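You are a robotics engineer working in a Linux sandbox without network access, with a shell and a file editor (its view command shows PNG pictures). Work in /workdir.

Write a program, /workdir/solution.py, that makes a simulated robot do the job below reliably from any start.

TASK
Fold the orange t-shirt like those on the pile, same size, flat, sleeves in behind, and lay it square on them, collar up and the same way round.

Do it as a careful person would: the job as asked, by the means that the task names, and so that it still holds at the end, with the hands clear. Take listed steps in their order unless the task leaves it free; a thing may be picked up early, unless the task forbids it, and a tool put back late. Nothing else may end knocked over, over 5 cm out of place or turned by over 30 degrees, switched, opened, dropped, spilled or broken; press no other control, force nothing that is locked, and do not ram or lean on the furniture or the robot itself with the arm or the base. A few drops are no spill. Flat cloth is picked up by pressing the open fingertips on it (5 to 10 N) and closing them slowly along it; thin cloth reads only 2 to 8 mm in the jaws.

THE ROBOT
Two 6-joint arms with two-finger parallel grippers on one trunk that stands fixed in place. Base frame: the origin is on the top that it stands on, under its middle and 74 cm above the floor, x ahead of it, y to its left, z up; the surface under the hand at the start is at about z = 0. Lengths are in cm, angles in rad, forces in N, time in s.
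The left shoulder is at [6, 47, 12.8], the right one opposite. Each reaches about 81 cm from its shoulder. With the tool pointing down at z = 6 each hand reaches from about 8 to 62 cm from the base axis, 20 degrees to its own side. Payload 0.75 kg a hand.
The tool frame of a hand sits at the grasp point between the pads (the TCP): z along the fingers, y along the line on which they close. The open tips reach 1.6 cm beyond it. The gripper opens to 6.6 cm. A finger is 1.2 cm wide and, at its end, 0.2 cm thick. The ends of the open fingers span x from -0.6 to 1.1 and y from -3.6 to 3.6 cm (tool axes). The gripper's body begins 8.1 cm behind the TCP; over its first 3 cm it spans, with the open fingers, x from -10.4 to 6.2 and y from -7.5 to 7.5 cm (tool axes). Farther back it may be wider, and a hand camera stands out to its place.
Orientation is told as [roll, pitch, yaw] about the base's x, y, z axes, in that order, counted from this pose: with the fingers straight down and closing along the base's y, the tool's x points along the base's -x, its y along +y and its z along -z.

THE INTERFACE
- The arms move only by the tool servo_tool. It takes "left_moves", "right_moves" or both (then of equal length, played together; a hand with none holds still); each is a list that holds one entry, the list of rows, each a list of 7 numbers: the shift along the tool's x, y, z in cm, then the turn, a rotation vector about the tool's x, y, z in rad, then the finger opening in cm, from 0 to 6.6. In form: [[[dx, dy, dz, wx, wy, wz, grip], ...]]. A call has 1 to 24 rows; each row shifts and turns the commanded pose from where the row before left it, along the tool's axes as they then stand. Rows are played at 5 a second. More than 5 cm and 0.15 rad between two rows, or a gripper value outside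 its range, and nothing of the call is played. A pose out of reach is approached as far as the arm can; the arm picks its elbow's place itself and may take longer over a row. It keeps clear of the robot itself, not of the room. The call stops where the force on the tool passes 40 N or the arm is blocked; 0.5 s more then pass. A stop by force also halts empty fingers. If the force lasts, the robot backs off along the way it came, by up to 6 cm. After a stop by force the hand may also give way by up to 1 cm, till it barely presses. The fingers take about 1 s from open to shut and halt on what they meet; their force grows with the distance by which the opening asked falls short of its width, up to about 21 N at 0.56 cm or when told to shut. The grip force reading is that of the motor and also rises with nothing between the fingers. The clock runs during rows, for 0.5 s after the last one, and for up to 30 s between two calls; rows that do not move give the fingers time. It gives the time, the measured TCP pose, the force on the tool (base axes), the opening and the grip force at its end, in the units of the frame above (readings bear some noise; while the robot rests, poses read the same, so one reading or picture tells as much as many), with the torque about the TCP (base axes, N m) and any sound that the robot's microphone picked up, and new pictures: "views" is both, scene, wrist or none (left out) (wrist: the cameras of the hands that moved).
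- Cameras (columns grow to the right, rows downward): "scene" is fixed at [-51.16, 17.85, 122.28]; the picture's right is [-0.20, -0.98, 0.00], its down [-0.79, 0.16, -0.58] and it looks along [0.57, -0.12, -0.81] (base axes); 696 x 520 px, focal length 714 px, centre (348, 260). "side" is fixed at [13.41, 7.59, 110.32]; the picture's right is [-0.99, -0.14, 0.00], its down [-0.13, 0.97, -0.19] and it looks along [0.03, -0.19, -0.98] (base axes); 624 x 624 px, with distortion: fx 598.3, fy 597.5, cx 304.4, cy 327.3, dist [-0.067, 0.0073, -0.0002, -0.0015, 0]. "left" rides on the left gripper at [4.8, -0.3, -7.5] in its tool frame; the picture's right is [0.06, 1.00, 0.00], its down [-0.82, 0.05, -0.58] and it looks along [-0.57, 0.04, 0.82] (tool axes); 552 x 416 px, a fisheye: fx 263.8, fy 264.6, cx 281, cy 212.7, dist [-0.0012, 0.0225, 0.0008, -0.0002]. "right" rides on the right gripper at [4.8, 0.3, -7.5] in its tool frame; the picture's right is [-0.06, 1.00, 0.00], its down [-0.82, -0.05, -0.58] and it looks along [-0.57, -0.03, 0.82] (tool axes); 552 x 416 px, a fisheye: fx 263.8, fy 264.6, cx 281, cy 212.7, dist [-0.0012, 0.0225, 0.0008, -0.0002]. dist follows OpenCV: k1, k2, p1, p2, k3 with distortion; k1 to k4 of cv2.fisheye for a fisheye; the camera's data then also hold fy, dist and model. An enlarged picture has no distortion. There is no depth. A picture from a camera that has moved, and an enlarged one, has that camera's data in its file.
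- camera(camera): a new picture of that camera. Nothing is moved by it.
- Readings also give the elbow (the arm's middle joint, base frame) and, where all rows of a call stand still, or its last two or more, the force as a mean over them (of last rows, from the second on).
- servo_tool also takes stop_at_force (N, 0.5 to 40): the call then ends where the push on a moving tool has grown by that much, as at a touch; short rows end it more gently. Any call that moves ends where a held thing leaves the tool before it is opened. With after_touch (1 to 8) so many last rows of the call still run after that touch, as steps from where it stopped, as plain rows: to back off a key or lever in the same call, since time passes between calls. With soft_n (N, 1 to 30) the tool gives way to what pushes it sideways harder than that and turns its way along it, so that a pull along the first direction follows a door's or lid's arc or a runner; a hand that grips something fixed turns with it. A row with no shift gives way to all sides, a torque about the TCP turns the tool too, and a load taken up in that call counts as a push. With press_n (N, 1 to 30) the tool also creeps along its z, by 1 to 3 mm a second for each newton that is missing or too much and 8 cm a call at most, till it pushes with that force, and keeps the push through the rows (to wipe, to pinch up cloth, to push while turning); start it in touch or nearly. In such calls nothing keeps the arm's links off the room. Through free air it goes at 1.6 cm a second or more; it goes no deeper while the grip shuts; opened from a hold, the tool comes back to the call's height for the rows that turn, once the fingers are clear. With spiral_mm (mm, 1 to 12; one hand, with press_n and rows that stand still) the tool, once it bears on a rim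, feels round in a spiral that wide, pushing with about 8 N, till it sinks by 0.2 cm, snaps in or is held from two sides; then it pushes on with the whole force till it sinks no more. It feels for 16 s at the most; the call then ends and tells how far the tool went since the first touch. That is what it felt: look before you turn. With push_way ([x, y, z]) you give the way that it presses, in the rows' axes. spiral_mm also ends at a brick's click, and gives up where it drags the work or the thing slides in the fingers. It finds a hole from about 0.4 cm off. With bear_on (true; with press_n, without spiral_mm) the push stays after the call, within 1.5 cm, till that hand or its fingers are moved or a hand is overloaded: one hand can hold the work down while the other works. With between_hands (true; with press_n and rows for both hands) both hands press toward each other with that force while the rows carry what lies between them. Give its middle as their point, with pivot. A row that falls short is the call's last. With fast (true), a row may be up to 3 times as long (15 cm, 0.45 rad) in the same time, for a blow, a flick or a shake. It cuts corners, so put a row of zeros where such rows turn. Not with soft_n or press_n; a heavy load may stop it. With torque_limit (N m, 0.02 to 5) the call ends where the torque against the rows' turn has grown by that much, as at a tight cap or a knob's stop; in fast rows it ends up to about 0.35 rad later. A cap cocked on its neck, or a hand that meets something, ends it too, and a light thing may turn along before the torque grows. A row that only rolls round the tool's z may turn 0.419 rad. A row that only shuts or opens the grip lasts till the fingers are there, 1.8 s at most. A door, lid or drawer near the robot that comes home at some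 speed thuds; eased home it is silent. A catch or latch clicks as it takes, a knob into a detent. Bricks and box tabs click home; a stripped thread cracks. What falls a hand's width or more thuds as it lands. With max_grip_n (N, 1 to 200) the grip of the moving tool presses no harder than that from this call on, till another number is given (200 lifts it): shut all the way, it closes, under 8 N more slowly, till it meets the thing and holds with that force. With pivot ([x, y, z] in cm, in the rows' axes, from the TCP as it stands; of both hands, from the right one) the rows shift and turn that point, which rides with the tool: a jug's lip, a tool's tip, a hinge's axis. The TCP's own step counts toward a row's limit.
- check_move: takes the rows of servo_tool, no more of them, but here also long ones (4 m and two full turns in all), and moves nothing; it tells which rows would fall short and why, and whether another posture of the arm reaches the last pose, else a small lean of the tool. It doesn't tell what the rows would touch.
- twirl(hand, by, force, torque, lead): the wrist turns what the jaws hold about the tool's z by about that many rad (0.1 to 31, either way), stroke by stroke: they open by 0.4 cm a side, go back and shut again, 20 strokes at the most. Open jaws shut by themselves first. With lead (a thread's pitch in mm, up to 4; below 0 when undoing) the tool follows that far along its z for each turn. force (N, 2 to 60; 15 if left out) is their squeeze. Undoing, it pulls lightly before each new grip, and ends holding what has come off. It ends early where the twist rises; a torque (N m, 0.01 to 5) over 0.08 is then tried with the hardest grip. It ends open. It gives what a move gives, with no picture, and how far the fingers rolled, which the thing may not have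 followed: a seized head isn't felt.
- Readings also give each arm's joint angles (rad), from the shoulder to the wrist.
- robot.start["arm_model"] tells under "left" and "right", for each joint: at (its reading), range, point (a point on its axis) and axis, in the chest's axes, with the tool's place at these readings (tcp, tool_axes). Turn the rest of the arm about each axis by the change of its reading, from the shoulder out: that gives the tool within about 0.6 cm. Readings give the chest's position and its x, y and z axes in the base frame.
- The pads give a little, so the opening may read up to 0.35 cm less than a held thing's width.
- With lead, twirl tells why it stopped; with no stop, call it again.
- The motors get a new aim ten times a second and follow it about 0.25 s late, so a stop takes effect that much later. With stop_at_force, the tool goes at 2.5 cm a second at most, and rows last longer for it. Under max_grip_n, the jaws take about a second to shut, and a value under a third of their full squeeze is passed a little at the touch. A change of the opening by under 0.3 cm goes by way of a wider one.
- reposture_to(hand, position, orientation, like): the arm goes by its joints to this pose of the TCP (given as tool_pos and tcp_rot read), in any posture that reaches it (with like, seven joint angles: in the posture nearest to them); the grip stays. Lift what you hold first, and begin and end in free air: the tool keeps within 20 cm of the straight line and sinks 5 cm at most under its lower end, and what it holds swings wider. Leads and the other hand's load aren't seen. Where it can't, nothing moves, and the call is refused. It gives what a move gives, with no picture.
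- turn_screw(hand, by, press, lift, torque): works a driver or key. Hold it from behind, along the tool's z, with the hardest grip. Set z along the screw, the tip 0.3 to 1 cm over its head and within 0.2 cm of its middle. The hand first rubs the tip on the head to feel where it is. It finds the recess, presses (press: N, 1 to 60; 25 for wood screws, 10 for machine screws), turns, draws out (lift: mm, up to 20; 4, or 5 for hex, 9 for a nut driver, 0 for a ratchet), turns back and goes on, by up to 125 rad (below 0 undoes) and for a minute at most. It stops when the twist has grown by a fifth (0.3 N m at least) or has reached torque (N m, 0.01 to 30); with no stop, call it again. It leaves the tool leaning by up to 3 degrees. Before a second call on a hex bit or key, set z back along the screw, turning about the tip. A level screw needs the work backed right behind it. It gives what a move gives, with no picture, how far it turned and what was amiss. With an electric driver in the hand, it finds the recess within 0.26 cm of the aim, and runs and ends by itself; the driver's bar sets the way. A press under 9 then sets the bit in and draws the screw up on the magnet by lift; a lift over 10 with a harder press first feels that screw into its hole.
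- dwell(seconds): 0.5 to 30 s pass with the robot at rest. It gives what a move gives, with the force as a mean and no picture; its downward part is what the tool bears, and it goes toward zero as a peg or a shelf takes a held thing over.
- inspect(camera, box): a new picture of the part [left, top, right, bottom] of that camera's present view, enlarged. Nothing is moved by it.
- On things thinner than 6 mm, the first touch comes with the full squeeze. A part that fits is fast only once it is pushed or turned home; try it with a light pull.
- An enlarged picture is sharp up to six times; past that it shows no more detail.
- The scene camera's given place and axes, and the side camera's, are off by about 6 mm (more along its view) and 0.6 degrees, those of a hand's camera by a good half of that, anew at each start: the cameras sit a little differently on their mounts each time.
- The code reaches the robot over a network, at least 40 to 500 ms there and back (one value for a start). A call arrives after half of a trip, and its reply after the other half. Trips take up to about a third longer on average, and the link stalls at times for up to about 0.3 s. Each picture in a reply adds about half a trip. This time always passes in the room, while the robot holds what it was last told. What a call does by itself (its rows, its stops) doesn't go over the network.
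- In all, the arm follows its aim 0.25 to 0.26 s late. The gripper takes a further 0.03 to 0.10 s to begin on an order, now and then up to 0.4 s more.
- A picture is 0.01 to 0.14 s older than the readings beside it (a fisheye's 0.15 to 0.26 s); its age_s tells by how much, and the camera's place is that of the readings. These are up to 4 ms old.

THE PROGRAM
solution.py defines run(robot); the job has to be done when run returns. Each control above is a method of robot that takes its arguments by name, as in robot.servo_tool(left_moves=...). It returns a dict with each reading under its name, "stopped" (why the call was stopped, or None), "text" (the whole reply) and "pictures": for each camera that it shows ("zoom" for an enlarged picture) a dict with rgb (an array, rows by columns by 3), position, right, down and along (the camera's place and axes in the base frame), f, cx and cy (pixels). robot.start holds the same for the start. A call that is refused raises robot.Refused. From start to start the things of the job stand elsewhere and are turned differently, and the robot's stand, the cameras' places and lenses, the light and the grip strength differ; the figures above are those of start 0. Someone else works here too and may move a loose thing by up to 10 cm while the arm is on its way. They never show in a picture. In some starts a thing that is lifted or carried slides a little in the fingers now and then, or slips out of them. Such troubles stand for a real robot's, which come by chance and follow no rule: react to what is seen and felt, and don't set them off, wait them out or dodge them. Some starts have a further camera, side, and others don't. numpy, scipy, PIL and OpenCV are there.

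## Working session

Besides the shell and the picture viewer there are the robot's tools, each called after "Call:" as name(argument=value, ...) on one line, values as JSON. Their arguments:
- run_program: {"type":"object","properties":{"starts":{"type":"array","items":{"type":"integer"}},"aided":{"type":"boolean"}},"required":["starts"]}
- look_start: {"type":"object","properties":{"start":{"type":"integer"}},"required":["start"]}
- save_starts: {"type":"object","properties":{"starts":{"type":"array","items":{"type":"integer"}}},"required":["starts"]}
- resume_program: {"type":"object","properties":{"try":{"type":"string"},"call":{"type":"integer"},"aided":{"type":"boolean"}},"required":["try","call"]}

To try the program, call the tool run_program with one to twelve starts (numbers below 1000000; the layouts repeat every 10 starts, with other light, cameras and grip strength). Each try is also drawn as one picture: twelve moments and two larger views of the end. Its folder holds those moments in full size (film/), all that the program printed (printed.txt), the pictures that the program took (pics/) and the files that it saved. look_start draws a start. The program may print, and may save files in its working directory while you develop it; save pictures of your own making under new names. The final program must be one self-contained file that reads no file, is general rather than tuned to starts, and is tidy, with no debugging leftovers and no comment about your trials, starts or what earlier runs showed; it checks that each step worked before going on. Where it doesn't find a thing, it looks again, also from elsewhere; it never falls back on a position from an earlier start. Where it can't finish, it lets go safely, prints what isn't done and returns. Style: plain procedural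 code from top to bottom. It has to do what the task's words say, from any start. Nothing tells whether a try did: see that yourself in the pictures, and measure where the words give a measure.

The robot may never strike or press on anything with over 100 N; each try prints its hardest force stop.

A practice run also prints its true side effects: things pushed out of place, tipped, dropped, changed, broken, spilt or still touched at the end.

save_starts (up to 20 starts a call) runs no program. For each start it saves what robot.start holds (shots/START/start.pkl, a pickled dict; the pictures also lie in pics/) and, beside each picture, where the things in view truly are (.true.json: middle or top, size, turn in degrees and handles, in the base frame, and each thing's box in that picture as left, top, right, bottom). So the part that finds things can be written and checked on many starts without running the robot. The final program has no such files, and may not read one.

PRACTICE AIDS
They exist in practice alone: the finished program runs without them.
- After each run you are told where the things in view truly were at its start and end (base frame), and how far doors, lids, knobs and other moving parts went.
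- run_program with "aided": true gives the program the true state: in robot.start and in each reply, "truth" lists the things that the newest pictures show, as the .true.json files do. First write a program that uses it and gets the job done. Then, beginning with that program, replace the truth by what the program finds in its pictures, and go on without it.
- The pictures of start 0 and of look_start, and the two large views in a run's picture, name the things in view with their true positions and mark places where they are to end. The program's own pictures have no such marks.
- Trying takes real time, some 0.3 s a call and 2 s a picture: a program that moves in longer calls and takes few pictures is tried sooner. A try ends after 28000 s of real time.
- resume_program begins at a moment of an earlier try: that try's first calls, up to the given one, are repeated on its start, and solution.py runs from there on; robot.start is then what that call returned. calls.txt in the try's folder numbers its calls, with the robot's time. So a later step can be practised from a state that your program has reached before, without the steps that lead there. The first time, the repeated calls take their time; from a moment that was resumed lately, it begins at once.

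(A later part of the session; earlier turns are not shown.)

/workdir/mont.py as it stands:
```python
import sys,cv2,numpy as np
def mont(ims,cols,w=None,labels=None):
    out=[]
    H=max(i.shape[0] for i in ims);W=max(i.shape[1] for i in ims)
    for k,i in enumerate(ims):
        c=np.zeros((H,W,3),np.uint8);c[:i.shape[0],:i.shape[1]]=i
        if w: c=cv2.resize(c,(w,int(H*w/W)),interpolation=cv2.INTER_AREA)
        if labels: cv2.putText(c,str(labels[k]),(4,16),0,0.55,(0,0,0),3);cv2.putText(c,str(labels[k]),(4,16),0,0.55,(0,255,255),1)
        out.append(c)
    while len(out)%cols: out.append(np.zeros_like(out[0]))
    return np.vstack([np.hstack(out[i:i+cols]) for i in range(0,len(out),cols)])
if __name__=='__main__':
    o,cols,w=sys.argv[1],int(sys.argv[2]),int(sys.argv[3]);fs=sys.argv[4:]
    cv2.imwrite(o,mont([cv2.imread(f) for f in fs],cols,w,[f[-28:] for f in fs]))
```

```bash
cd /workdir && cat dev/e7.py dev/dbg.py mk.sh tv.py raw.py fake.py
```

```text
def put_on_pile(shirt, frame):
    kind = KINDS[START]
    say("variant", kind, "sweep", START % 2)
    state["label"] = "pile"
    state["pile"] = find_pile(); goal = state["pile"]["frame"]
    top, bottom = (farthest(shirt, frame, (s, 0))[0] for s in (1, -1))
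    sides = {"left": 1, "right": -1}
    def lean(angle, hand, inward, back): return -inward * sides[hand] * way(angle + 90) - back * way(angle)
    def choose(shirt):
        spots = {}
        for hand, side in sides.items():
            if kind == "axis":
                y = side_edge(shirt, frame, bottom + 4, side) - 1.8 * side
                x = farthest(shirt, frame, (-1, 0), lambda a, b: np.abs(b - y) < 0.4)[0] + 1.0
                spots[hand] = placed([x, y], frame), frame[2] - 90 * side, lean(frame[2], hand, 27, 0)
            else:
                x = top - 5 if kind == "collar" else bottom + 3.0
                spots[hand] = placed([x, side_edge(shirt, frame, x, side) - (1.2 if kind == "collar" else 0.8) * side], frame), frame[2], lean(frame[2], hand, 10, 0)
        return spots
    grasp(choose, shirt, gap=5.5 if kind == "collar" else 5, height=1.0)
    held = {hand: within(held_point(hand), frame) for hand in HANDS}; say("held at", *held.values(), bottom, top)
    x = np.mean([p[0] for p in held.values()])
    s, L = (1, x - bottom) if kind == "collar" else (-1, top - x)
    inward = 27 if kind == "axis" else 15
    if kind == "collar": track = [(4, L + 5, 20)] + [(L - 1, L + 4, 35)] * 3 + [(L - 1, L, 35), (0.45 * L, 0.55 * L, 35), (1.5, 3.5, 20), (0, 1.2, 5)]
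    else: track = [(L, L + 5, 0)] * 4 + [(L, L + 1, 0), (0.47 * L, 0.55 * L, 0), (2, 3.5, 22), (0, 1.2, 22)]
    carry({h: [at(z=4), at(placed(held[h] - [s * 0.5 * L, 0], frame) + state["shift"][h], PILE_TOP + L + 4, tilt=lean(frame[2], h, inward, 0))] for h in HANDS}, step=3.5)
    keep("hang", state["robot"].camera(camera="scene"))
    carry({h: [at(placed(held[h] - [s * b, 0], goal) + state["shift"][h], PILE_TOP + z, state[h][3] + goal[2] - frame[2], lean(goal[2], h, inward, t)) for b, z, t in track] for h in HANDS}, step=3.5)
    let_go(HANDS)
    step_aside(); state["label"] = "end"; shirt = find_shirt(PILE_TOP + 1.2); closeup("zend", goal, 17); closeup("zscene", goal, 17, "scene")
    f, length, width = box_around(shirt, goal[2]); say("end", within(f[:2], goal), f[2] - goal[2], length, width, "fill", 100 * area(shirt) / length / width)

KINDS = dict(zip([0,1,2,3,4,5,6,7,8,9,11,16], ["collar","crease","axis"] * 4))
def run(robot):
    try:
        take_over(robot); step_aside()
        state["cameras"] = ["scene"] if START == 3 else fixed_cameras(); say(state["cameras"])
        state["label"] = "pile"; state["pile"] = find_pile()
        put_on_pile(*fold_in_half(*fold_sides(*lay_flat(shake_out()))))
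    except Exception: say(traceback.format_exc())
import os, pickle, time, traceback
T0=time.time(); COUNT=[0]
START=int(re.search(r"start(\d+)",os.getcwd()).group(1)) if "start" in os.getcwd() else 0
def say(*a):
    with open("log.txt","a") as f: print(*[np.round(x,1).tolist() if isinstance(x,(np.ndarray,float,np.floating)) else x for x in a],file=f)
def log(r,hands):
    extra=[l for l in r["text"].split("\n") if not l.startswith(("left_","right_","chest","clock","left joints","right joints","pictures"))]
    if extra: say("  TEXT",str(extra)[:300])
    for h in hands:
        say(f"  [{time.time()-T0:.0f}s {r['clock']}] {h[0]}",state[h],"err",np.array(r[h+'_tool_pos'])-state['commanded'][h][0],"F",r[h+'_ft_force'],"gap",r[h+'_finger_gap'])
def keep(name,reply=None,**kw):
    reply=reply or state["reply"]
    t=[x for x in reply.get("truth") or [] if x["name"].startswith("orange")]
    t=t[0] if t else None
    say(f"#{COUNT[0]:02d} {name}",*([t.get(k) for k in ("own_corners","neck","lies_open","top_z")] if t else []))
    pickle.dump(dict(kw,pictures=reply["pictures"],truth=t,reply={k:v for k,v in reply.items() if k not in("pictures","arm_model")}),open(f"s{COUNT[0]:02d}_{name}.pkl","wb")); COUNT[0]+=1
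def closeup(name,centre,r=22,camera="side"):
    cam=state["robot"].start["pictures"][camera];H,W=cam["rgb"].shape[:2]
    uv=project(cam,[[centre[0]+x,centre[1]+y,0] for x in (-r,r) for y in (-r,r)])
    keep(name,state["robot"].inspect(camera=camera,box=[int(x) for x in np.clip([*uv.min(0),*uv.max(0)],0,[W-1,H-1]*2)]))

#!/bin/bash
cat src/a_head.py dev/dbg.py src/b_motion.py src/c_vision.py src/d_model.py src/e_pile.py src/f_hands.py src/g_steps.py $1 > solution.py
import sys,glob,pickle,re
from mont import mont
for f in 'a_head c_vision'.split(): exec(open(f'/workdir/src/{f}.py').read())
def tview(cam,z,box,res):
    xs = box[1]-(np.arange(int((box[1]-box[0])*res))+.5)/res
    ys = box[3]-(np.arange(int((box[3]-box[2])*res))+.5)/res
    X, Y = np.meshgrid(xs, ys, indexing="ij")
    uv = project(cam, np.stack([X, Y, np.full_like(X, z)], -1)).astype(np.float32)
    return cv2.remap(cam["rgb"], uv[..., 0], uv[..., 1], cv2.INTER_CUBIC)
def show(f,box=(4,64,-18,52),res=8,cam=None):
    d=pickle.load(open(f,'rb'));P=d['pictures']
    c=P[cam] if cam in P else P.get('zoom') or P.get('side') or list(P.values())[0]
    im=tview(c,1.0,box,res)[...,::-1].copy()
    t=d.get('truth')
    px=lambda p:(int((box[3]-p[1])*res),int((box[1]-p[0])*res))
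    for x in range(-10,70,10):
        for y in range(-60,90,10): cv2.drawMarker(im,px((x,y)),(0,0,0) if y else (0,0,255),0,3)
    if t:
        for p,n in zip(t['own_corners']+[t['neck']],['h0','h1','s2','s3','n']):
            cv2.circle(im,px(p),2,(255,0,255),-1);cv2.putText(im,n,px(p),0,.35,(255,255,255),1)
    return im
if __name__=='__main__':
    cols=int(sys.argv[1]);res=float(sys.argv[2]);fs=[f for f in sys.argv[3:] if '*' not in f]
    import os; kw={'box':eval(os.environ['BOX'])} if 'BOX' in os.environ else {}
    cv2.imwrite(os.environ.get('OUT','v/a.png'),mont([show(f,res=res,**kw) for f in fs],cols,None,[f[14:-4] for f in fs]))
import sys,pickle,cv2,os
from mont import mont
cols,w=int(sys.argv[1]),int(sys.argv[2]);ims=[];L=[]
for f in sys.argv[3:]:
    if '*' in f: continue
    for k,c in pickle.load(open(f,'rb'))['pictures'].items(): ims.append(c['rgb'][...,::-1]);L.append(f[14:-4]+' '+k[0])
cv2.imwrite(os.environ.get('OUT','v/a.png'),mont(ims,cols,w,L))
"""dry run: kinematic robot, synthetic masks"""
import pickle,os,sys,time,numpy as np,cv2
from scipy.spatial.transform import Rotation as Rot
src=open('/workdir/solution.py').read()
n=sys.argv[1] if len(sys.argv)>1 else '2'
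os.makedirs('/tmp/f/x_start'+n,exist_ok=True);os.chdir('/tmp/f/x_start'+n);os.system('rm -f *')
st=pickle.load(open(f'/workdir/shots/{n}/start.pkl','rb'))
D=np.diag([-1.,1,-1]);g={}
class R:
    start=st; Refused=ValueError; rows=0; calls=0
    P={h:[np.array(st[h+'_tool_pos'])+[0,0,.5],Rot.from_euler('xyz',st[h+'_tcp_rot']).as_matrix()@D] for h in('left','right')};now=dict(st)
    def servo_tool(s,**k):
        hs=[h for h in('left','right') if h+'_moves' in k];close=99;low=99;post=99
        for i in range(len(k[hs[0]+'_moves'][0])):
            for h in hs:
                a=np.array(k[h+'_moves'][0]);r=a[i]
                assert 1<=len(a)<=24 and np.linalg.norm(r[:3])<=5 and np.linalg.norm(r[3:6])<=.15
                p,A=s.P[h];s.P[h]=[p+A@r[:3],A@Rot.from_rotvec(r[3:6]).as_matrix()]
                s.now.update({h+'_tool_pos':s.P[h][0].tolist(),h+'_tcp_rot':Rot.from_matrix(s.P[h][1]@D).as_euler('xyz').tolist(),h+'_finger_gap':max(.3,r[6])})
                w=np.linalg.norm(s.P[h][0]-20*s.P[h][1][:,2]-g['SHOULDER'][h])
                if w>58.5: g['say']('FAR',h,w,s.P[h][0])
            H=[p+(g['HAND_HULL']+[0,0,1.6])@A.T for p,A in s.P.values()]
            u=np.random.RandomState(0).randn(600,3);u/=np.linalg.norm(u,axis=1)[:,None]
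            H=[np.vstack([x,x-5*A[:,2]]) for x,(p,A) in zip(H,s.P.values())]
            post=min(post,*[-cv2.pointPolygonTest(cv2.convexHull(np.vstack([x[:,:2],p[:2]]).astype(np.float32)),(float(np.clip((7-x[:,2].min())/3,-16,0)),0),True)-2 for x,(p,A) in zip(H,s.P.values())])
            close=min(close,((H[0]@u.T).min(0)-(H[1]@u.T).max(0)).max());low=min(low,min(x[:,2].min() for x in H))
        if close<1.5 or low<1.5 or post<3: g['say']('CLOSE',close,'LOW',low,'POST',post)
        s.rows+=len(a);s.calls+=1;s.now['clock']=round(s.rows*.2+s.calls*.8,1)
        return dict(s.now)
    def camera(s,camera): return dict(s.now,pictures={camera:st['pictures'][camera]})
    def inspect(s,camera,box): return dict(s.now,pictures={'zoom':st['pictures'][camera]})
exec(src,g)
def poly(ps,frame):
    m=np.zeros(g['MAP_SHAPE'],np.uint8)
    for p in ps: cv2.fillPoly(m,[np.round(g['to_map'](g['placed'](p,np.array(frame,float)))).astype(np.int32)],1)
    return m>0
def rect(a,b,w,v=None): v=v or w;return np.array([[a,w],[b,w],[b,-v],[a,-v]])
real=g['find_shirt'];flats=[]
def look(*a,**k):
    name=g['state'].get('label')
    if name=='start': return real()
    g['say']('look',name);g['state'].pop('label',None)
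    if name=='dragged': return poly([rect(0,38,4)],(46,-2,90))
    flat=[g['BODY'],g['SLEEVE'],g['SLEEVE']*g['MIRROR']]
    if name=='diag': return poly(flat,(30,11,41))&(g['GRID'][...,0]>30)
    if name=='rect': return poly([rect(27,49,14.5)],(0,6,0))
    P=g['state']['second' if flats else 'place'];flats.append(1)
    if name=='sleeve1': return poly([rect(-21,-5,15.6),rect(-5,21,9,19.5)],P)
    if name=='hem1': return poly([rect(-21,-5,9,15.6),rect(-5,21,9,19.5)],P)
    if name=='sleeve-1': return poly([rect(-21,-5,9,15.6),rect(-5,21,9)],P)
    if name in('hem-1','fix'): return poly([rect(-20,20,8.3)],P)
    if name in('half','end'): return poly([rect(-24,-2,9.0)],P)
    return poly(flat,P)
g['find_shirt']=look;g['offset0']=g['offset'];g['offset']=lambda *a:(g['offset0'](*a)[0]*0,0)
t=time.process_time();r=R();g['run'](r);print('ok',r.now['clock'],'s cpu',time.process_time()-t)
```

```bash
cd /workdir && for n in 0 6 16; do echo == $n; grep -v '^  \[' runs/011_start$n/log.txt | cut -c1-220 | tail -22; done; BOX="(10,64,-30,45)" python tv.py 4 5 runs/011_start{0,6,16}/*_{diag,rect}.pkl runs/011_start{1,2,3,4,5,7,8,9,11}/*_rect.pkl
```

```text
== 0
shift left [1.0, 0.2] mismatch 2.7 of 114.7
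#03 dragged [[47.1, 17.1, 0.2], [42.6, -5.4, 1.1], [39.5, -4.0, 0.3], [45.5, 36.8, 0.2]] [36.3, 19.1, 0.2] 0.4 4.7
#04 hover [[47.1, 17.1, 0.2], [42.6, -5.4, 1.1], [39.5, -4.0, 0.3], [45.5, 36.8, 0.2]] [36.3, 19.1, 0.2] 0.4 4.7
shift right [1.0, -0.4] mismatch 1.1 of 109.6
span 45.3
#05 diag [[45.6, 5.3, 0.2], [30.2, -15.4, 5.6], [31.0, -14.2, 4.6], [31.5, 31.0, 1.0]] [37.5, 10.1, 0.2] 0.3 8.3
hem [41.3, 11.1, 24.0] 84.8
cuff [19.3, 2.8, 67.5] 50.9
cuff [19.3, 2.8, 67.5] 50.9
#06 hover [[45.4, 6.9, 0.2], [32.1, -13.9, 5.2], [32.7, -12.0, 4.3], [31.5, 31.1, 1.0]] [37.5, 11.5, 0.2] 0.3 6.9
shift right [0.8, 1.6] mismatch 4.4 of 112.1
span 36.4
#07 rect [[34.6, 8.6, 0.2], [30.6, -15.6, 2.0], [34.1, -16.0, 3.4], [23.8, 25.9, 0.3]] [31.6, 9.2, 0.9] 0.4 7.6
hem [36.0, -2.8, -6.0] 60.3
Traceback (most recent call last):
  File "solution.py", line 918, in run
    put_on_pile(*fold_in_half(*fold_sides(*lay_flat(shake_out()))))
                                                    ~~~~~~~~~^^
  File "solution.py", line 703, in shake_out
    raise Setback("the shirt did not open out on its front")
<run_path>.Setback: the shirt did not open out on its front

== 6
#03 dragged [[47.2, 12.7, 0.2], [39.5, -3.5, 0.5], [40.1, 4.4, 0.1], [45.7, 37.3, 1.5]] [41.2, 22.2, 1.2] 0.3 5.3
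#04 hover [[47.2, 12.7, 0.2], [39.5, -3.5, 0.5], [40.1, 4.4, 0.1], [45.7, 37.3, 1.5]] [41.2, 22.2, 1.2] 0.3 5.3
shift right [0.0, -0.2] mismatch 3.1 of 111.9
span 44.5
#05 diag [[45.3, 5.5, 1.7], [31.1, -14.5, 5.4], [49.8, 0.5, 0.1], [31.4, 29.8, 1.4]] [46.6, 24.9, 0.2] 0.5 6.7
#06 more [[45.3, 5.5, 1.7], [31.1, -14.5, 5.4], [49.8, 0.5, 0.1], [31.4, 29.8, 1.4]] [46.6, 24.9, 0.2] 0.5 6.7
hem [52.3, 13.4, 10.0] 55.5
cuff [31.6, 8.6, 44.3] 38.9
cuff [31.6, 8.6, 44.3] 38.9
#07 hover [[45.1, 7.4, 1.7], [32.4, -11.9, 3.4], [49.7, 1.0, 0.1], [31.3, 29.9, 1.4]] [46.4, 25.4, 0.2] 0.5 5.4
shift right [-0.2, 0.6] mismatch 1.9 of 119.6
span 40.0
#08 rect [[37.9, 22.8, 0.5], [39.9, -5.4, 0.5], [29.2, -12.8, 4.3], [26.3, 30.7, 1.0]] [28.0, 10.5, 0.7] 0.4 7.2
hem [40.1, 6.9, 4.0] 39.4
Traceback (most recent call last):
  File "solution.py", line 918, in run
    put_on_pile(*fold_in_half(*fold_sides(*lay_flat(shake_out()))))
                                                    ~~~~~~~~~^^
  File "solution.py", line 703, in shake_out
    raise Setback("the shirt did not open out on its front")
<run_path>.Setback: the shirt did not open out on its front

== 16
shift left [0.2, 0.4] mismatch 3.9 of 117.4
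#06 dragged [[48.8, 13.2, 2.0], [37.8, -3.8, 0.4], [40.6, 2.2, 0.1], [45.4, 37.8, 1.4]] [42.3, 21.7, 1.0] 0.3 5.2
#07 hover [[48.8, 13.2, 2.0], [37.8, -3.8, 0.4], [40.6, 2.2, 0.1], [45.4, 37.8, 1.4]] [42.3, 21.7, 1.0] 0.3 5.2
shift right [0.6, -0.2] mismatch 1.2 of 110.2
span 46.8
#08 diag [[45.6, 7.1, 0.8], [30.4, -16.5, 5.4], [50.5, 0.9, 0.1], [31.1, 31.2, 1.9]] [45.6, 25.1, 0.2] 0.5 6.0
hem [50.6, 14.5, 16.0] 57.1
cuff [29.5, 8.6, 46.4] 24.0
cuff [29.5, 8.6, 46.4] 24.0
#09 hover [[45.1, 8.6, 0.7], [37.6, -6.4, 0.9], [50.6, 1.6, 0.1], [31.0, 31.3, 1.9]] [45.6, 26.2, 0.2] 0.5 4.7
shift right [-0.4, 0.8] mismatch 1.8 of 117.1
span 39.2
#10 rect [[37.7, 21.7, 0.2], [40.7, -7.2, 0.2], [29.2, -13.4, 4.3], [24.9, 27.8, 2.3]] [28.2, 10.2, 0.8] 0.5 7.0
hem [40.4, 6.1, 8.0] 56.2
Traceback (most recent call last):
  File "solution.py", line 918, in run
    put_on_pile(*fold_in_half(*fold_sides(*lay_flat(shake_out()))))
                                                    ~~~~~~~~~^^
  File "solution.py", line 703, in shake_out
    raise Setback("the shirt did not open out on its front")
<run_path>.Setback: the shirt did not open out on its front
```

View /workdir/v/a.png

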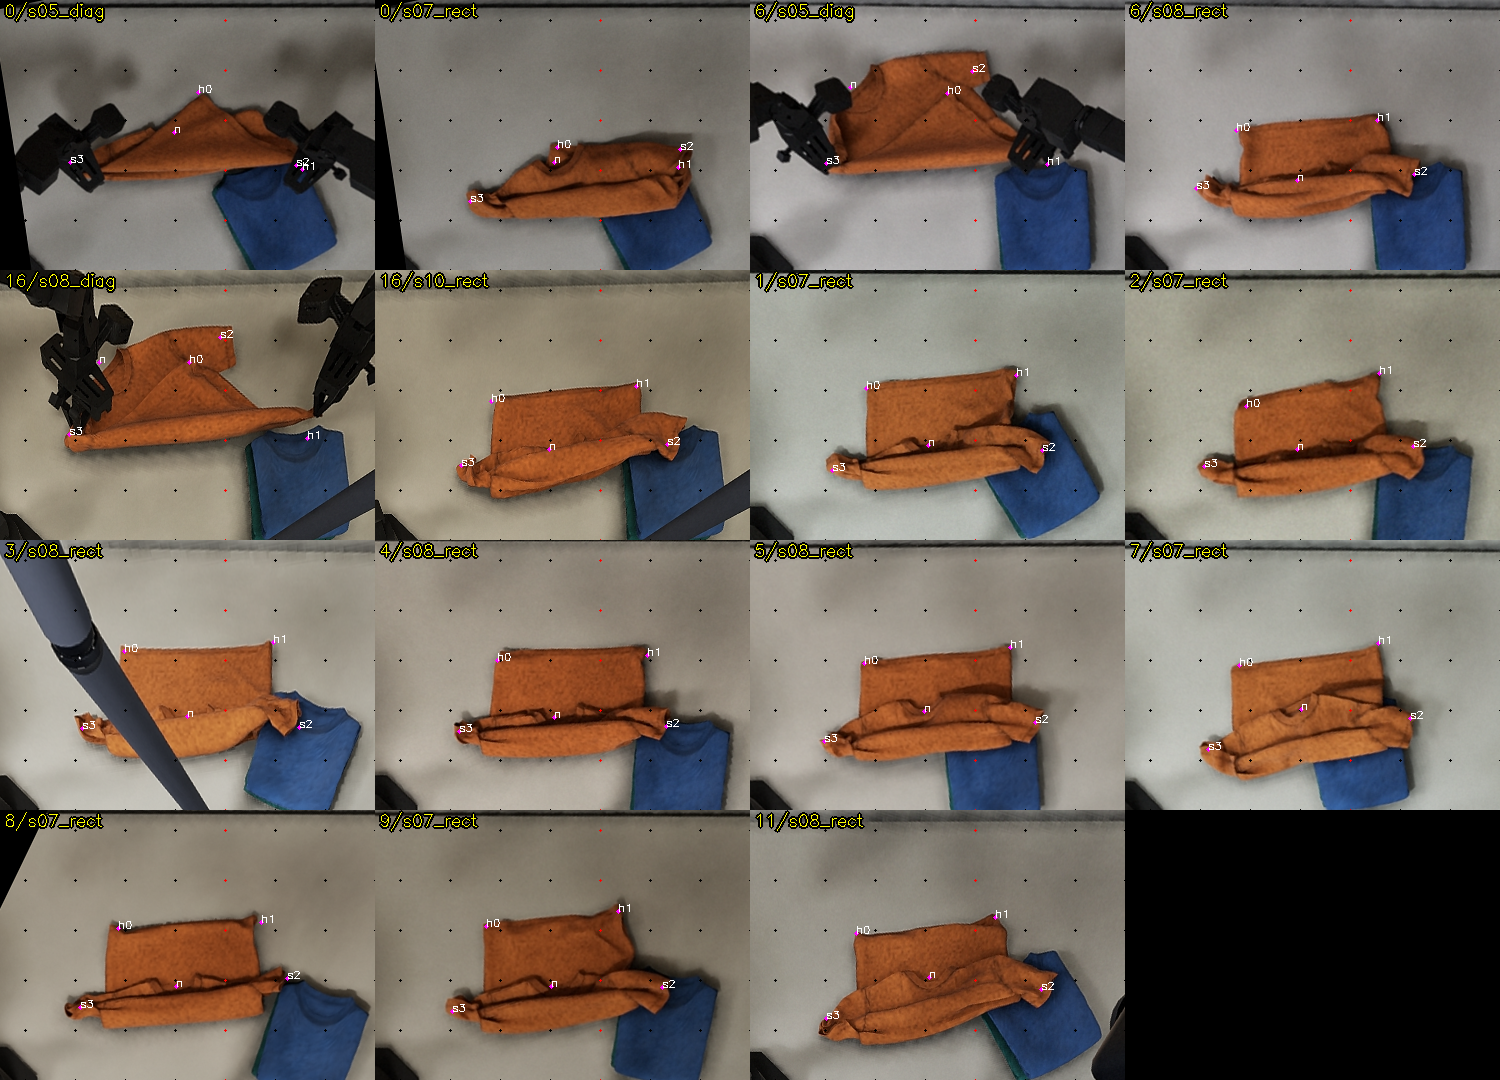

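```bash
cd /workdir && BOX="(8,64,-8,48)" python tv.py 5 5.5 runs/011_start{1,2,3,4,5}/*_zstrip.pkl runs/011_start{1,2,3,4,5}/*_zhalf.pkl runs/011_start{7,8,9,11}/*_zstrip.pkl  runs/011_start{7,9,11}/*_zhalf.pkl; OUT=v/b.png python raw.py 4 380 runs/011_start{1,3,4,5,7,9,11}/*_zend.pkl
```

```text
(no output)
```

View /workdir/v/a.png

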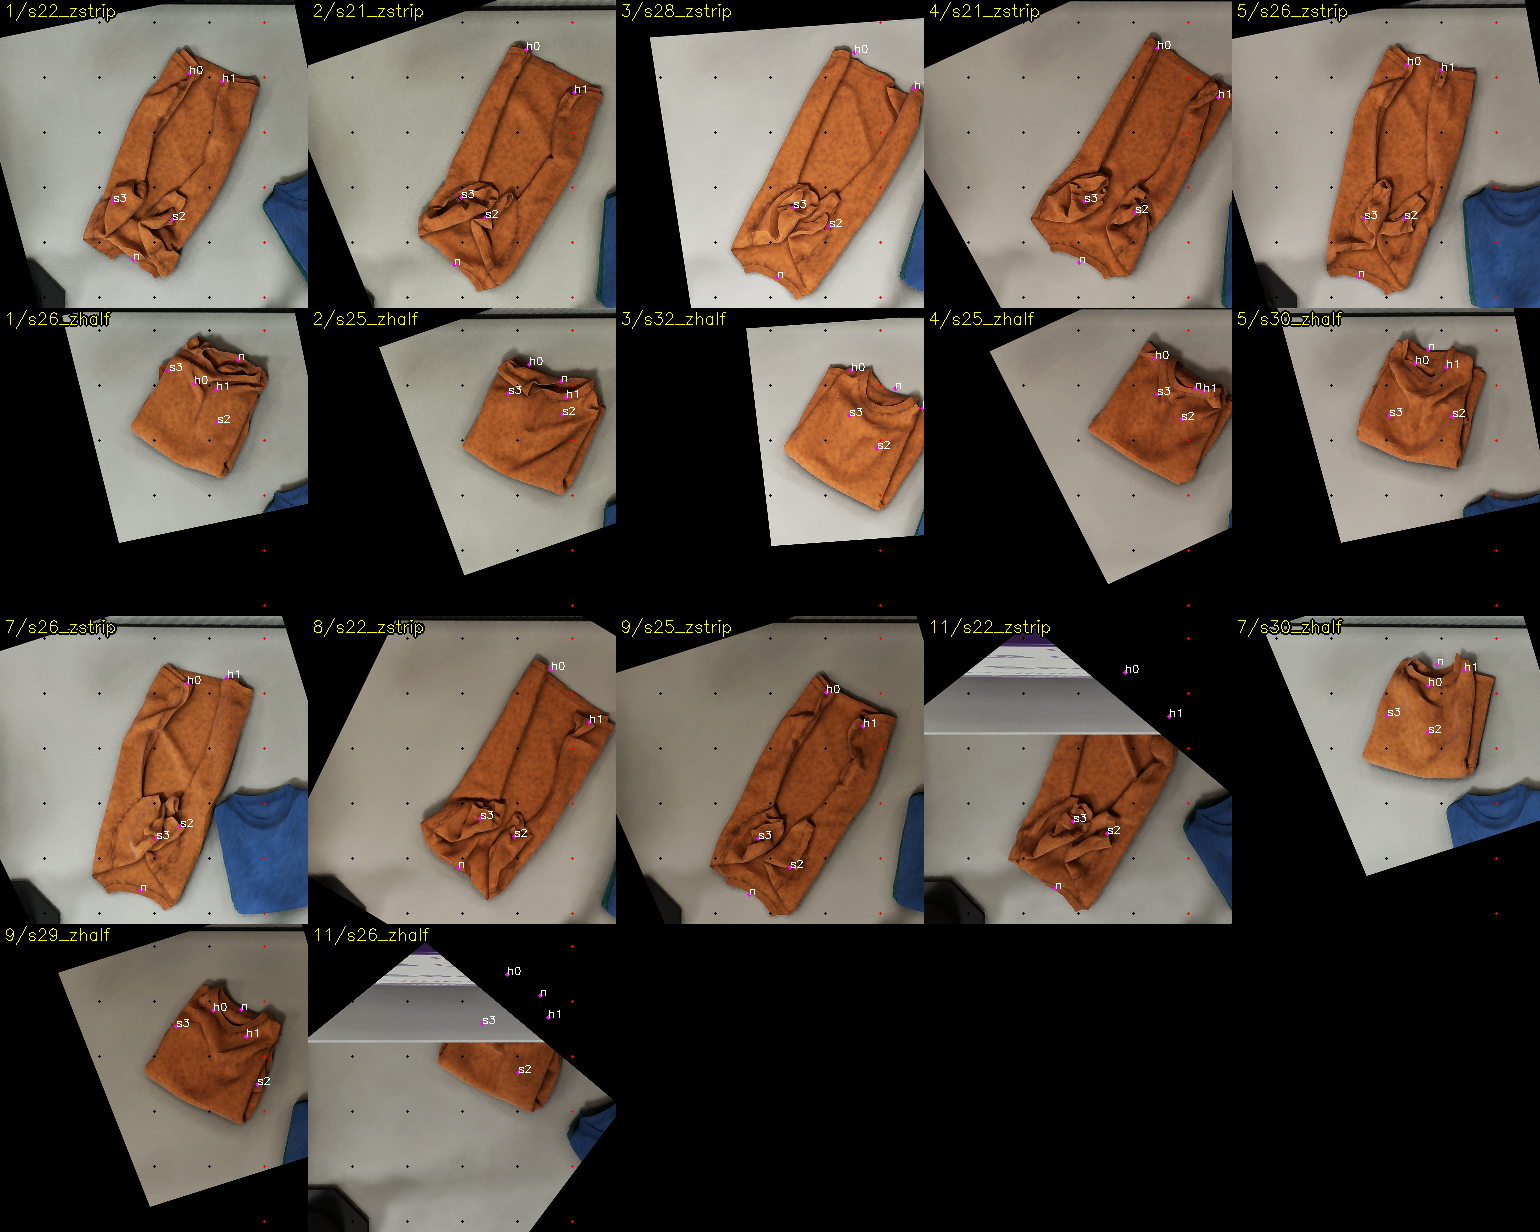

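View /workdir/v/b.png

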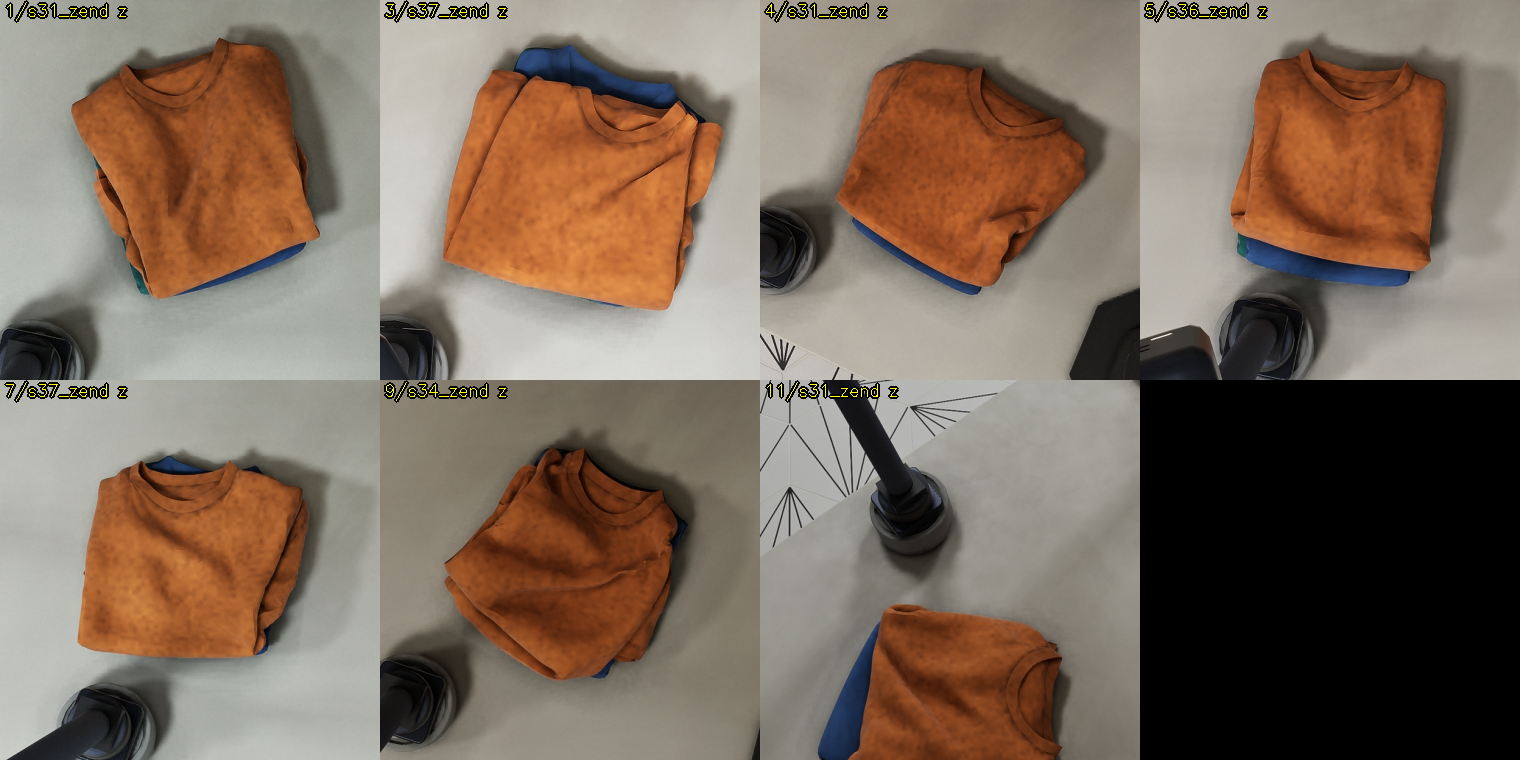

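```bash
cd /workdir && BOX="(6,64,-12,52)" python tv.py 4 6 runs/011_start{1,2,3,4,8,9}/*_zflat.pkl runs/011_start{5,7}/*_flat.pkl runs/011_start{1,2,3,4}/*_sleeve1.pkl; for n in 1 3 4 5 7 9; do echo == $n; grep -E 'zflat|zstrip|zhalf|zend|^end|^half|held at' runs/011_start$n/log.txt | cut -c1-200; done
```

```text
== 1
#11 zflat [[58.2, 22.1, 0.4], [45.2, -6.0, 1.2], [17.7, 5.6, 0.1], [29.7, 39.0, 0.6]] [19.3, 22.7, 0.3] 0.8 3.6
#22 zstrip [[50.6, 13.6, 1.4], [49.1, 7.5, 2.0], [24.1, 16.7, 2.6], [27.4, 27.4, 2.6]] [16.9, 23.7, 0.2] 0.5 5.5
half [46.3, 11.3, -26.6] 22.5 19.5 fill 87.7
#26 zhalf [[50.2, 12.6, 0.8], [49.1, 8.7, 1.4], [43.2, 8.4, 1.2], [52.7, 17.2, 1.8]] [54.6, 4.6, 1.6] 0.3 4.7
held at [-7.8, 8.1] [-8.2, -8.6] -11.2 11.2
#31 zend [[20.7, -4.9, 5.7], [30.6, -14.3, 4.9], [27.1, -16.8, 5.3], [26.0, -4.1, 5.2]] [34.4, -7.4, 2.4] 0.3 8.1
end [1.2, -1.1] -0.5 23.7 21.9 fill 86.4
== 3
#13 zflat [[57.3, 12.0, 0.7], [40.7, -15.2, 1.2], [14.8, 0.9, 0.1], [32.2, 31.3, 0.1]] [14.8, 20.1, 0.2] 0.9 3.2
#28 zstrip [[54.5, 4.6, 0.9], [48.0, -6.3, 0.7], [22.8, 9.1, 2.2], [26.3, 15.7, 2.4]] [13.6, 18.6, 0.2] 0.6 3.4
half [42.0, 3.1, -33.2] 22.4 23.3 fill 85.2
#32 zhalf [[52.7, 5.2, 0.5], [45.7, -7.8, 1.0], [38.5, 0.5, 0.5], [44.4, 5.5, 0.4]] [49.4, -2.8, 0.3] 0.3 4.0
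held at [6.1, 9.7] [5.6, -9.4] -11.2 11.2
#37 zend [[27.5, -10.5, 4.7], [24.1, -26.2, 4.6], [14.1, -18.3, 4.6], [18.5, -11.8, 4.6]] [26.3, -19.6, 4.3] 0.3 7.9
end [-1.1, -0.7] 10.6 20.5 22.9 fill 88.1
== 4
#12 zflat [[57.0, 10.2, 0.5], [39.7, -15.0, 1.3], [16.0, 1.3, 0.1], [32.8, 30.8, 0.1]] [17.4, 19.7, 0.5] 0.8 3.6
#21 zstrip [[55.2, 5.6, 1.6], [46.3, -5.5, 2.5], [25.4, 9.6, 2.5], [27.3, 18.8, 2.5]] [16.2, 19.7, 0.2] 0.6 3.7
half [44.6, 4.4, -31.7] 20.2 20.9 fill 91.7
#25 zhalf [[54.9, 5.9, 1.3], [48.8, -2.8, 1.7], [43.7, 1.2, 1.3], [48.3, 5.5, 0.4]] [49.4, -1.3, 2.4] 0.3 6.1
held at [-7.1, 8.4] [-6.9, -9.2] -10.1 10.1
#31 zend [[20.5, -6.9, 2.9], [24.2, -21.6, 5.6], [18.2, -19.8, 5.7], [22.8, -6.0, 3.3]] [27.8, -18.6, 3.8] 0.4 9.5
end [1.3, 1.0] -3.9 22.7 26.6 fill 81.9
== 5
#16 zflat [[56.6, 24.2, 0.3], [44.9, -4.6, 1.2], [23.7, 16.9, 2.5], [28.5, 38.6, 0.1]] [13.3, 24.2, 0.2] 0.8 3.7
#26 zstrip [[52.2, 16.1, 1.8], [51.1, 9.9, 2.0], [24.2, 16.6, 2.2], [24.3, 23.9, 2.4]] [13.7, 25.0, 0.2] 0.5 3.6
half [47.1, 13.6, -16.1] 22.1 19.9 fill 86.2
#30 zhalf [[54.0, 14.7, 0.8], [53.1, 9.0, 1.3], [44.2, 7.9, 1.4], [44.4, 19.3, 0.5]] [56.5, 12.3, 0.5] 0.3 4.6
held at [-8.3, 8.3] [-8.0, -8.2] -11.0 11.0
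#36 zend [[26.3, -0.4, 5.1], [27.1, -7.0, 5.5], [18.9, -9.9, 5.6], [19.5, -1.9, 4.6]] [29.5, -3.6, 4.3] 0.3 8.6
end [1.7, -0.1] -0.6 21.6 20.3 fill 90.4
== 7
#16 zflat [[57.0, 24.9, 0.2], [49.0, -1.4, 1.5], [25.8, 17.7, 2.4], [28.5, 41.4, 0.2]] [13.6, 22.7, 0.2] 0.8 4.2
#26 zstrip [[51.7, 13.9, 2.7], [52.9, 6.7, 1.5], [25.8, 15.2, 1.5], [23.6, 19.6, 4.2]] [14.1, 22.4, 0.2] 0.5 4.5
half [46.1, 11.5, -16.4] 23.0 20.0 fill 82.1
#30 zhalf [[51.4, 12.2, 1.4], [54.1, 5.7, 0.8], [42.8, 12.3, 1.1], [45.9, 19.8, 1.4]] [55.2, 10.6, 0.3] 0.3 4.6
held at [-8.6, 9.3] [-9.1, -6.8] -11.5 11.5
#37 zend [[24.7, 3.0, 5.2], [30.8, -11.8, 2.8], [26.2, -2.3, 5.3], [15.6, 6.4, 5.0]] [29.4, 1.4, 4.3] 0.3 8.0
end [-1.0, -0.6] 6.4 22.1 23.6 fill 86.2
== 9
#14 zflat [[55.8, 17.3, 0.2], [41.2, -9.7, 0.7], [12.7, 7.6, 0.6], [29.5, 34.9, 0.4]] [14.2, 24.4, 0.4] 0.9 3.0
#25 zstrip [[50.1, 9.8, 2.1], [44.0, 3.0, 2.9], [18.3, 16.2, 1.6], [23.6, 22.1, 2.5]] [13.3, 23.7, 0.2] 0.5 3.8
half [40.6, 8.1, -28.6] 21.5 21.2 fill 84.8
#29 zhalf [[48.3, 9.2, 1.4], [43.5, 3.1, 1.7], [34.8, 1.2, 1.8], [45.3, 16.0, 1.8]] [48.5, 4.1, 0.8] 0.3 4.0
held at [5.8, 7.3] [5.2, -6.5] -10.7 10.7
#34 zend [[24.5, -8.1, 4.5], [19.7, -4.1, 4.3], [13.0, -20.8, 1.5], [22.8, -4.0, 7.0]] [29.3, -14.4, 4.3] 0.3 9.5
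end [-1.0, 0.5] -0.5 23.5 22.7 fill 80.2
```

View /workdir/v/a.png

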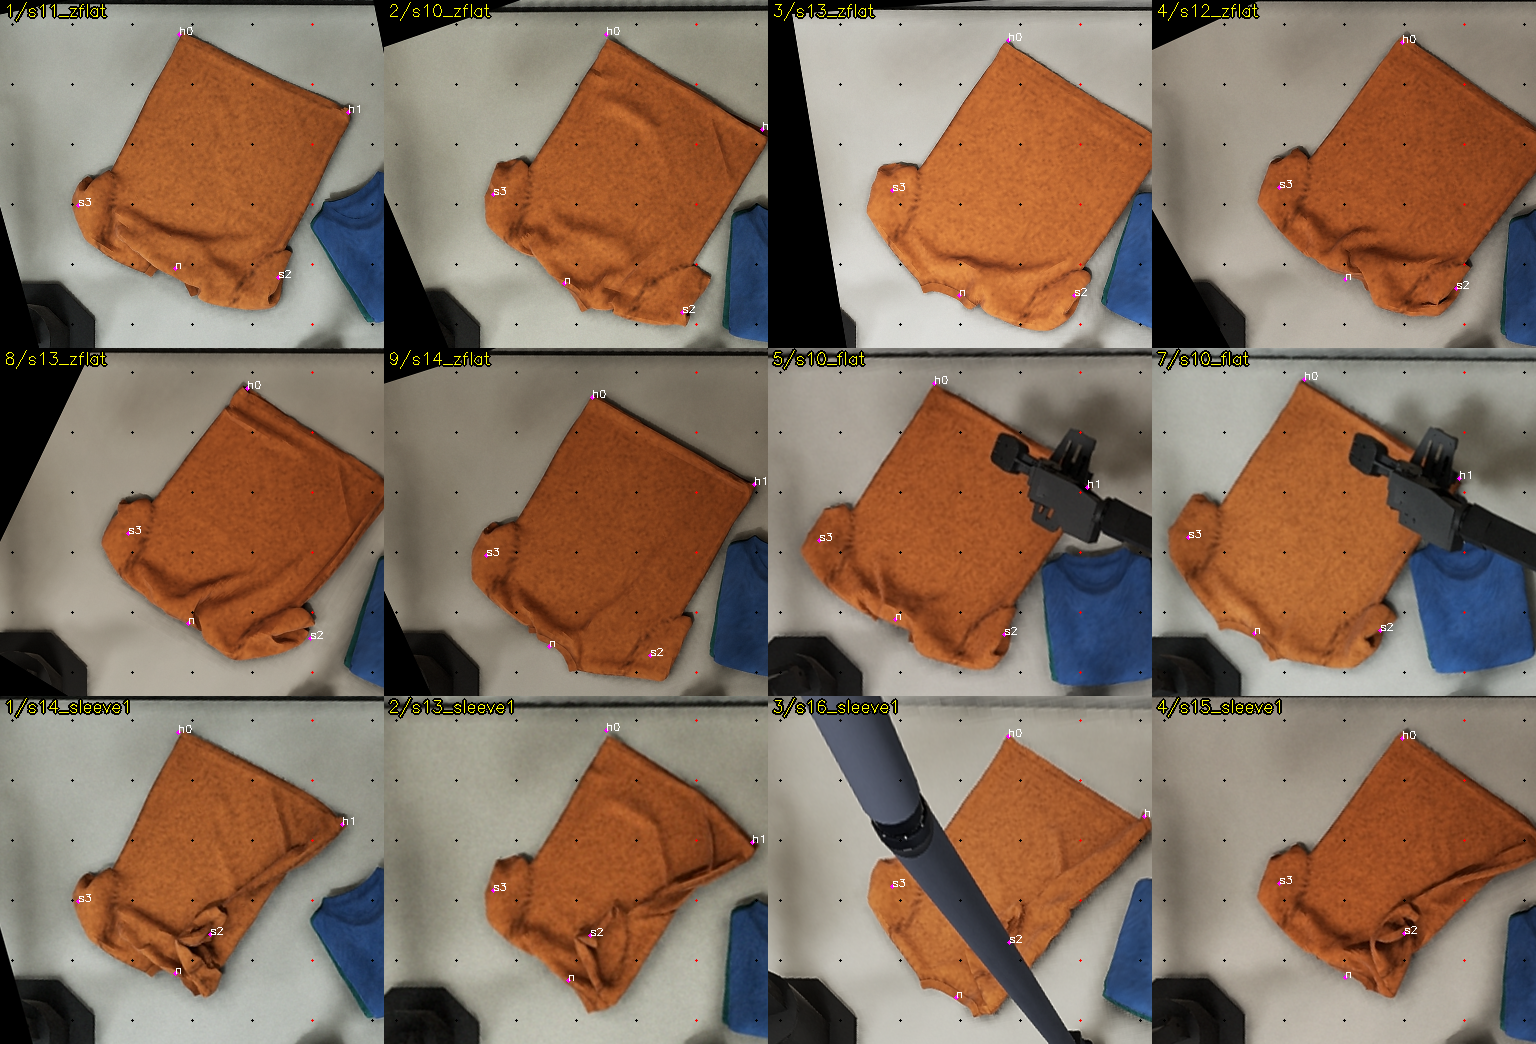

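```bash
cd /workdir && for n in 2 8; do echo == $n; grep '^pile' runs/011_start$n/log.txt; tail -28 runs/011_start$n/log.txt | grep -v -E '^  File|^    ' | cut -c1-260; done; ls runs/011_start8 runs/011_start8/film | tr '\n' ' '; cat mont.py
```

```text
== 2
pile [17.9, -14.0, -5.9] 21.8 18.0
pile [18.0, -14.1, -5.0] 21.9 17.9
  [1907s 219.4] r [30.8, 0.3, 12.0, 67.2, 10.5, 24.9, 3.5] err [2.3, 2.2, -11.3] F [-0.5, -0.8, 0.2] gap 3.5
  [1934s 224.8] l [30.2, 45.8, 22.5, -14.4, -2.6, -6.2, 3.5] err [-0.6, -2.3, -12.5] F [5.8, -0.7, 1.0] gap 3.5
  [1934s 224.8] r [30.2, -28.4, 22.5, 32.2, 2.6, 6.2, 3.5] err [0.6, 2.0, -14.0] F [5.0, 4.5, -0.6] gap 3.5
  [1937s 226.9] l [27.0, 54.0, 26.0, 18.4, 0.0, 0.0, 3.5] err [-0.9, -2.4, -12.6] F [2.8, 0.4, -1.0] gap 3.5
  [1937s 226.9] r [30.0, -38.0, 26.0, 20.6, 0.0, 0.0, 3.5] err [0.1, 1.7, -14.4] F [3.7, 1.7, -1.2] gap 3.5
#28 more [[51.1, 7.0, 1.6], [46.6, -0.9, 1.6], [43.4, -1.0, 1.1], [44.9, 9.7, 1.7]] [49.5, 0.9, 2.9] 0.3 4.6
  [1946s 233.0] l [32.5, 26.1, 14.1, -75.9, -7.5, -17.9, 5.7] err [-0.8, -1.9, -12.7] F [-5.0, 2.8, 1.4] gap 5.7
  [1946s 233.0] r [30.8, -12.6, 15.4, 54.1, 7.5, 17.9, 5.7] err [1.0, 1.3, -13.1] F [-4.1, -8.3, 5.8] gap 5.7
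  TEXT ['stops so far: 1, the hardest at 40 N', 'stopped in row 4 (left hand): the force on the tool passed its limit at 40 N (the readings are from after the stop); the commanded pose is now the measured one']
  [1950s 234.3] l [33.4, 21.2, 12.1, -92.3, -8.8, -21.0, 6.1] err [-1.3, 1.5, -11.2] F [-1.3, 0.9, 4.9] gap 6.2
  [1950s 234.3] r [31.0, -8.2, 13.5, 59.9, 8.8, 21.0, 6.1] err [1.5, -0.6, -11.2] F [2.9, 7.1, 0.0] gap 6.4
Traceback (most recent call last):
<run_path>.Setback: stopped in row 4 (left hand): the force on the tool passed its limit at 40 N (the readings are from after the stop); the commanded pose is now the measured one

== 8
pile [17.0, -16.6, -18.4] 21.7 17.9
  [1626s 178.9] l [24.8, 26.0, -0.1, 56.3, 0.0, 0.0, 0.0] err [1.0, -0.7, 0.4] F [1.1, -2.8, 17.0] gap 0.4
  [1626s 178.9] r [11.5, 13.5, -0.3, 56.3, 16.6, 25.0, 0.0] err [-1.4, 1.0, 0.8] F [-3.5, 3.8, 10.6] gap 0.0
  TEXT ["right hand out of reach, approached as far as the arm can: row 1 (row 1: the arm can't take that pose from this posture; short by 0.0 cm and 0.07 rad)"]
  [1645s 181.1] l [24.8, 26.0, 12.0, 56.3, 0.0, 0.0, 3.5] err [0.7, -0.4, -11.7] F [-4.2, 2.7, 17.9] gap 3.5
  [1645s 181.1] r [10.0, 11.2, 12.0, 56.3, 16.6, 25.0, 3.5] err [0.2, 3.4, -11.5] F [0.1, 1.7, 0.8] gap 3.5
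  [1659s 184.1] l [27.0, 54.0, 26.0, 18.4, 0.0, 0.0, 3.5] err [0.1, -0.4, -12.9] F [-4.7, -1.6, -2.3] gap 3.5
  [1659s 184.1] r [30.0, -38.0, 26.0, 20.6, 0.0, 0.0, 3.5] err [2.5, 2.0, -16.3] F [-3.0, -0.7, -2.6] gap 3.5
#24 more [[54.2, 3.9, 1.7], [44.7, -3.2, 2.4], [23.6, 10.8, 2.1], [26.7, 17.5, 3.1]] [19.0, 20.8, 0.3] 0.5 3.7
  TEXT ['stops so far: 1, the hardest at 40 N', 'stopped in row 11 (right hand): the force on the tool passed its limit at 40 N (the readings are from after the stop); the commanded pose is now the measured one']
  [1666s 187.1] l [25.3, 30.9, 11.8, 50.0, 0.0, 0.0, 6.1] err [0.8, 4.6, -9.8] F [3.5, -3.2, -0.8] gap 6.1
  [1666s 187.1] r [14.7, 5.3, 11.8, 50.4, 13.9, 20.8, 6.1] err [5.2, -6.7, -11.1] F [0.6, 9.8, -0.3] gap 6.1
Traceback (most recent call last):
<run_path>.Setback: stopped in row 11 (right hand): the force on the tool passed its limit at 40 N (the readings are from after the stop); the commanded pose is now the measured one

runs/011_start8: calls.txt film film.png log.txt pics printed.txt s00_pile.pkl s01_start.pkl s02_hover.pkl s03_dragged.pkl s04_hover.pkl s05_diag.pkl s06_hover.pkl s07_rect.pkl s08_more.pkl s09_more.pkl s10_more.pkl s11_hover.pkl s12_flat.pkl s13_zflat.pkl s14_hover.pkl s15_over.pkl s16_sleeve1.pkl s17_hover.pkl s18_hem1.pkl s19_hover.pkl s20_over.pkl s21_sleeve-1.pkl s22_zstrip.pkl s23_hover.pkl s24_more.pkl solution.py  runs/011_start8/film: 00_0s.png 01_13s.png 02_35s.png 03_46s.png 04_62s.png 05_71s.png 06_92s.png 07_103s.png 08_117s.png 09_141s.png 10_171s.png 11_187s.png import sys,cv2,numpy as np
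def mont(ims,cols,w=None,labels=None):
    out=[]
    H=max(i.shape[0] for i in ims);W=max(i.shape[1] for i in ims)
    for k,i in enumerate(ims):
        c=np.zeros((H,W,3),np.uint8);c[:i.shape[0],:i.shape[1]]=i
        if w: c=cv2.resize(c,(w,int(H*w/W)),interpolation=cv2.INTER_AREA)
        if labels: cv2.putText(c,str(labels[k]),(4,16),0,0.55,(0,0,0),3);cv2.putText(c,str(labels[k]),(4,16),0,0.55,(0,255,255),1)
        out.append(c)
    while len(out)%cols: out.append(np.zeros_like(out[0]))
    return np.vstack([np.hstack(out[i:i+cols]) for i in range(0,len(out),cols)])
if __name__=='__main__':
    o,cols,w=sys.argv[1],int(sys.argv[2]),int(sys.argv[3]);fs=sys.argv[4:]
    cv2.imwrite(o,mont([cv2.imread(f) for f in fs],cols,w,[f[-28:] for f in fs]))
```

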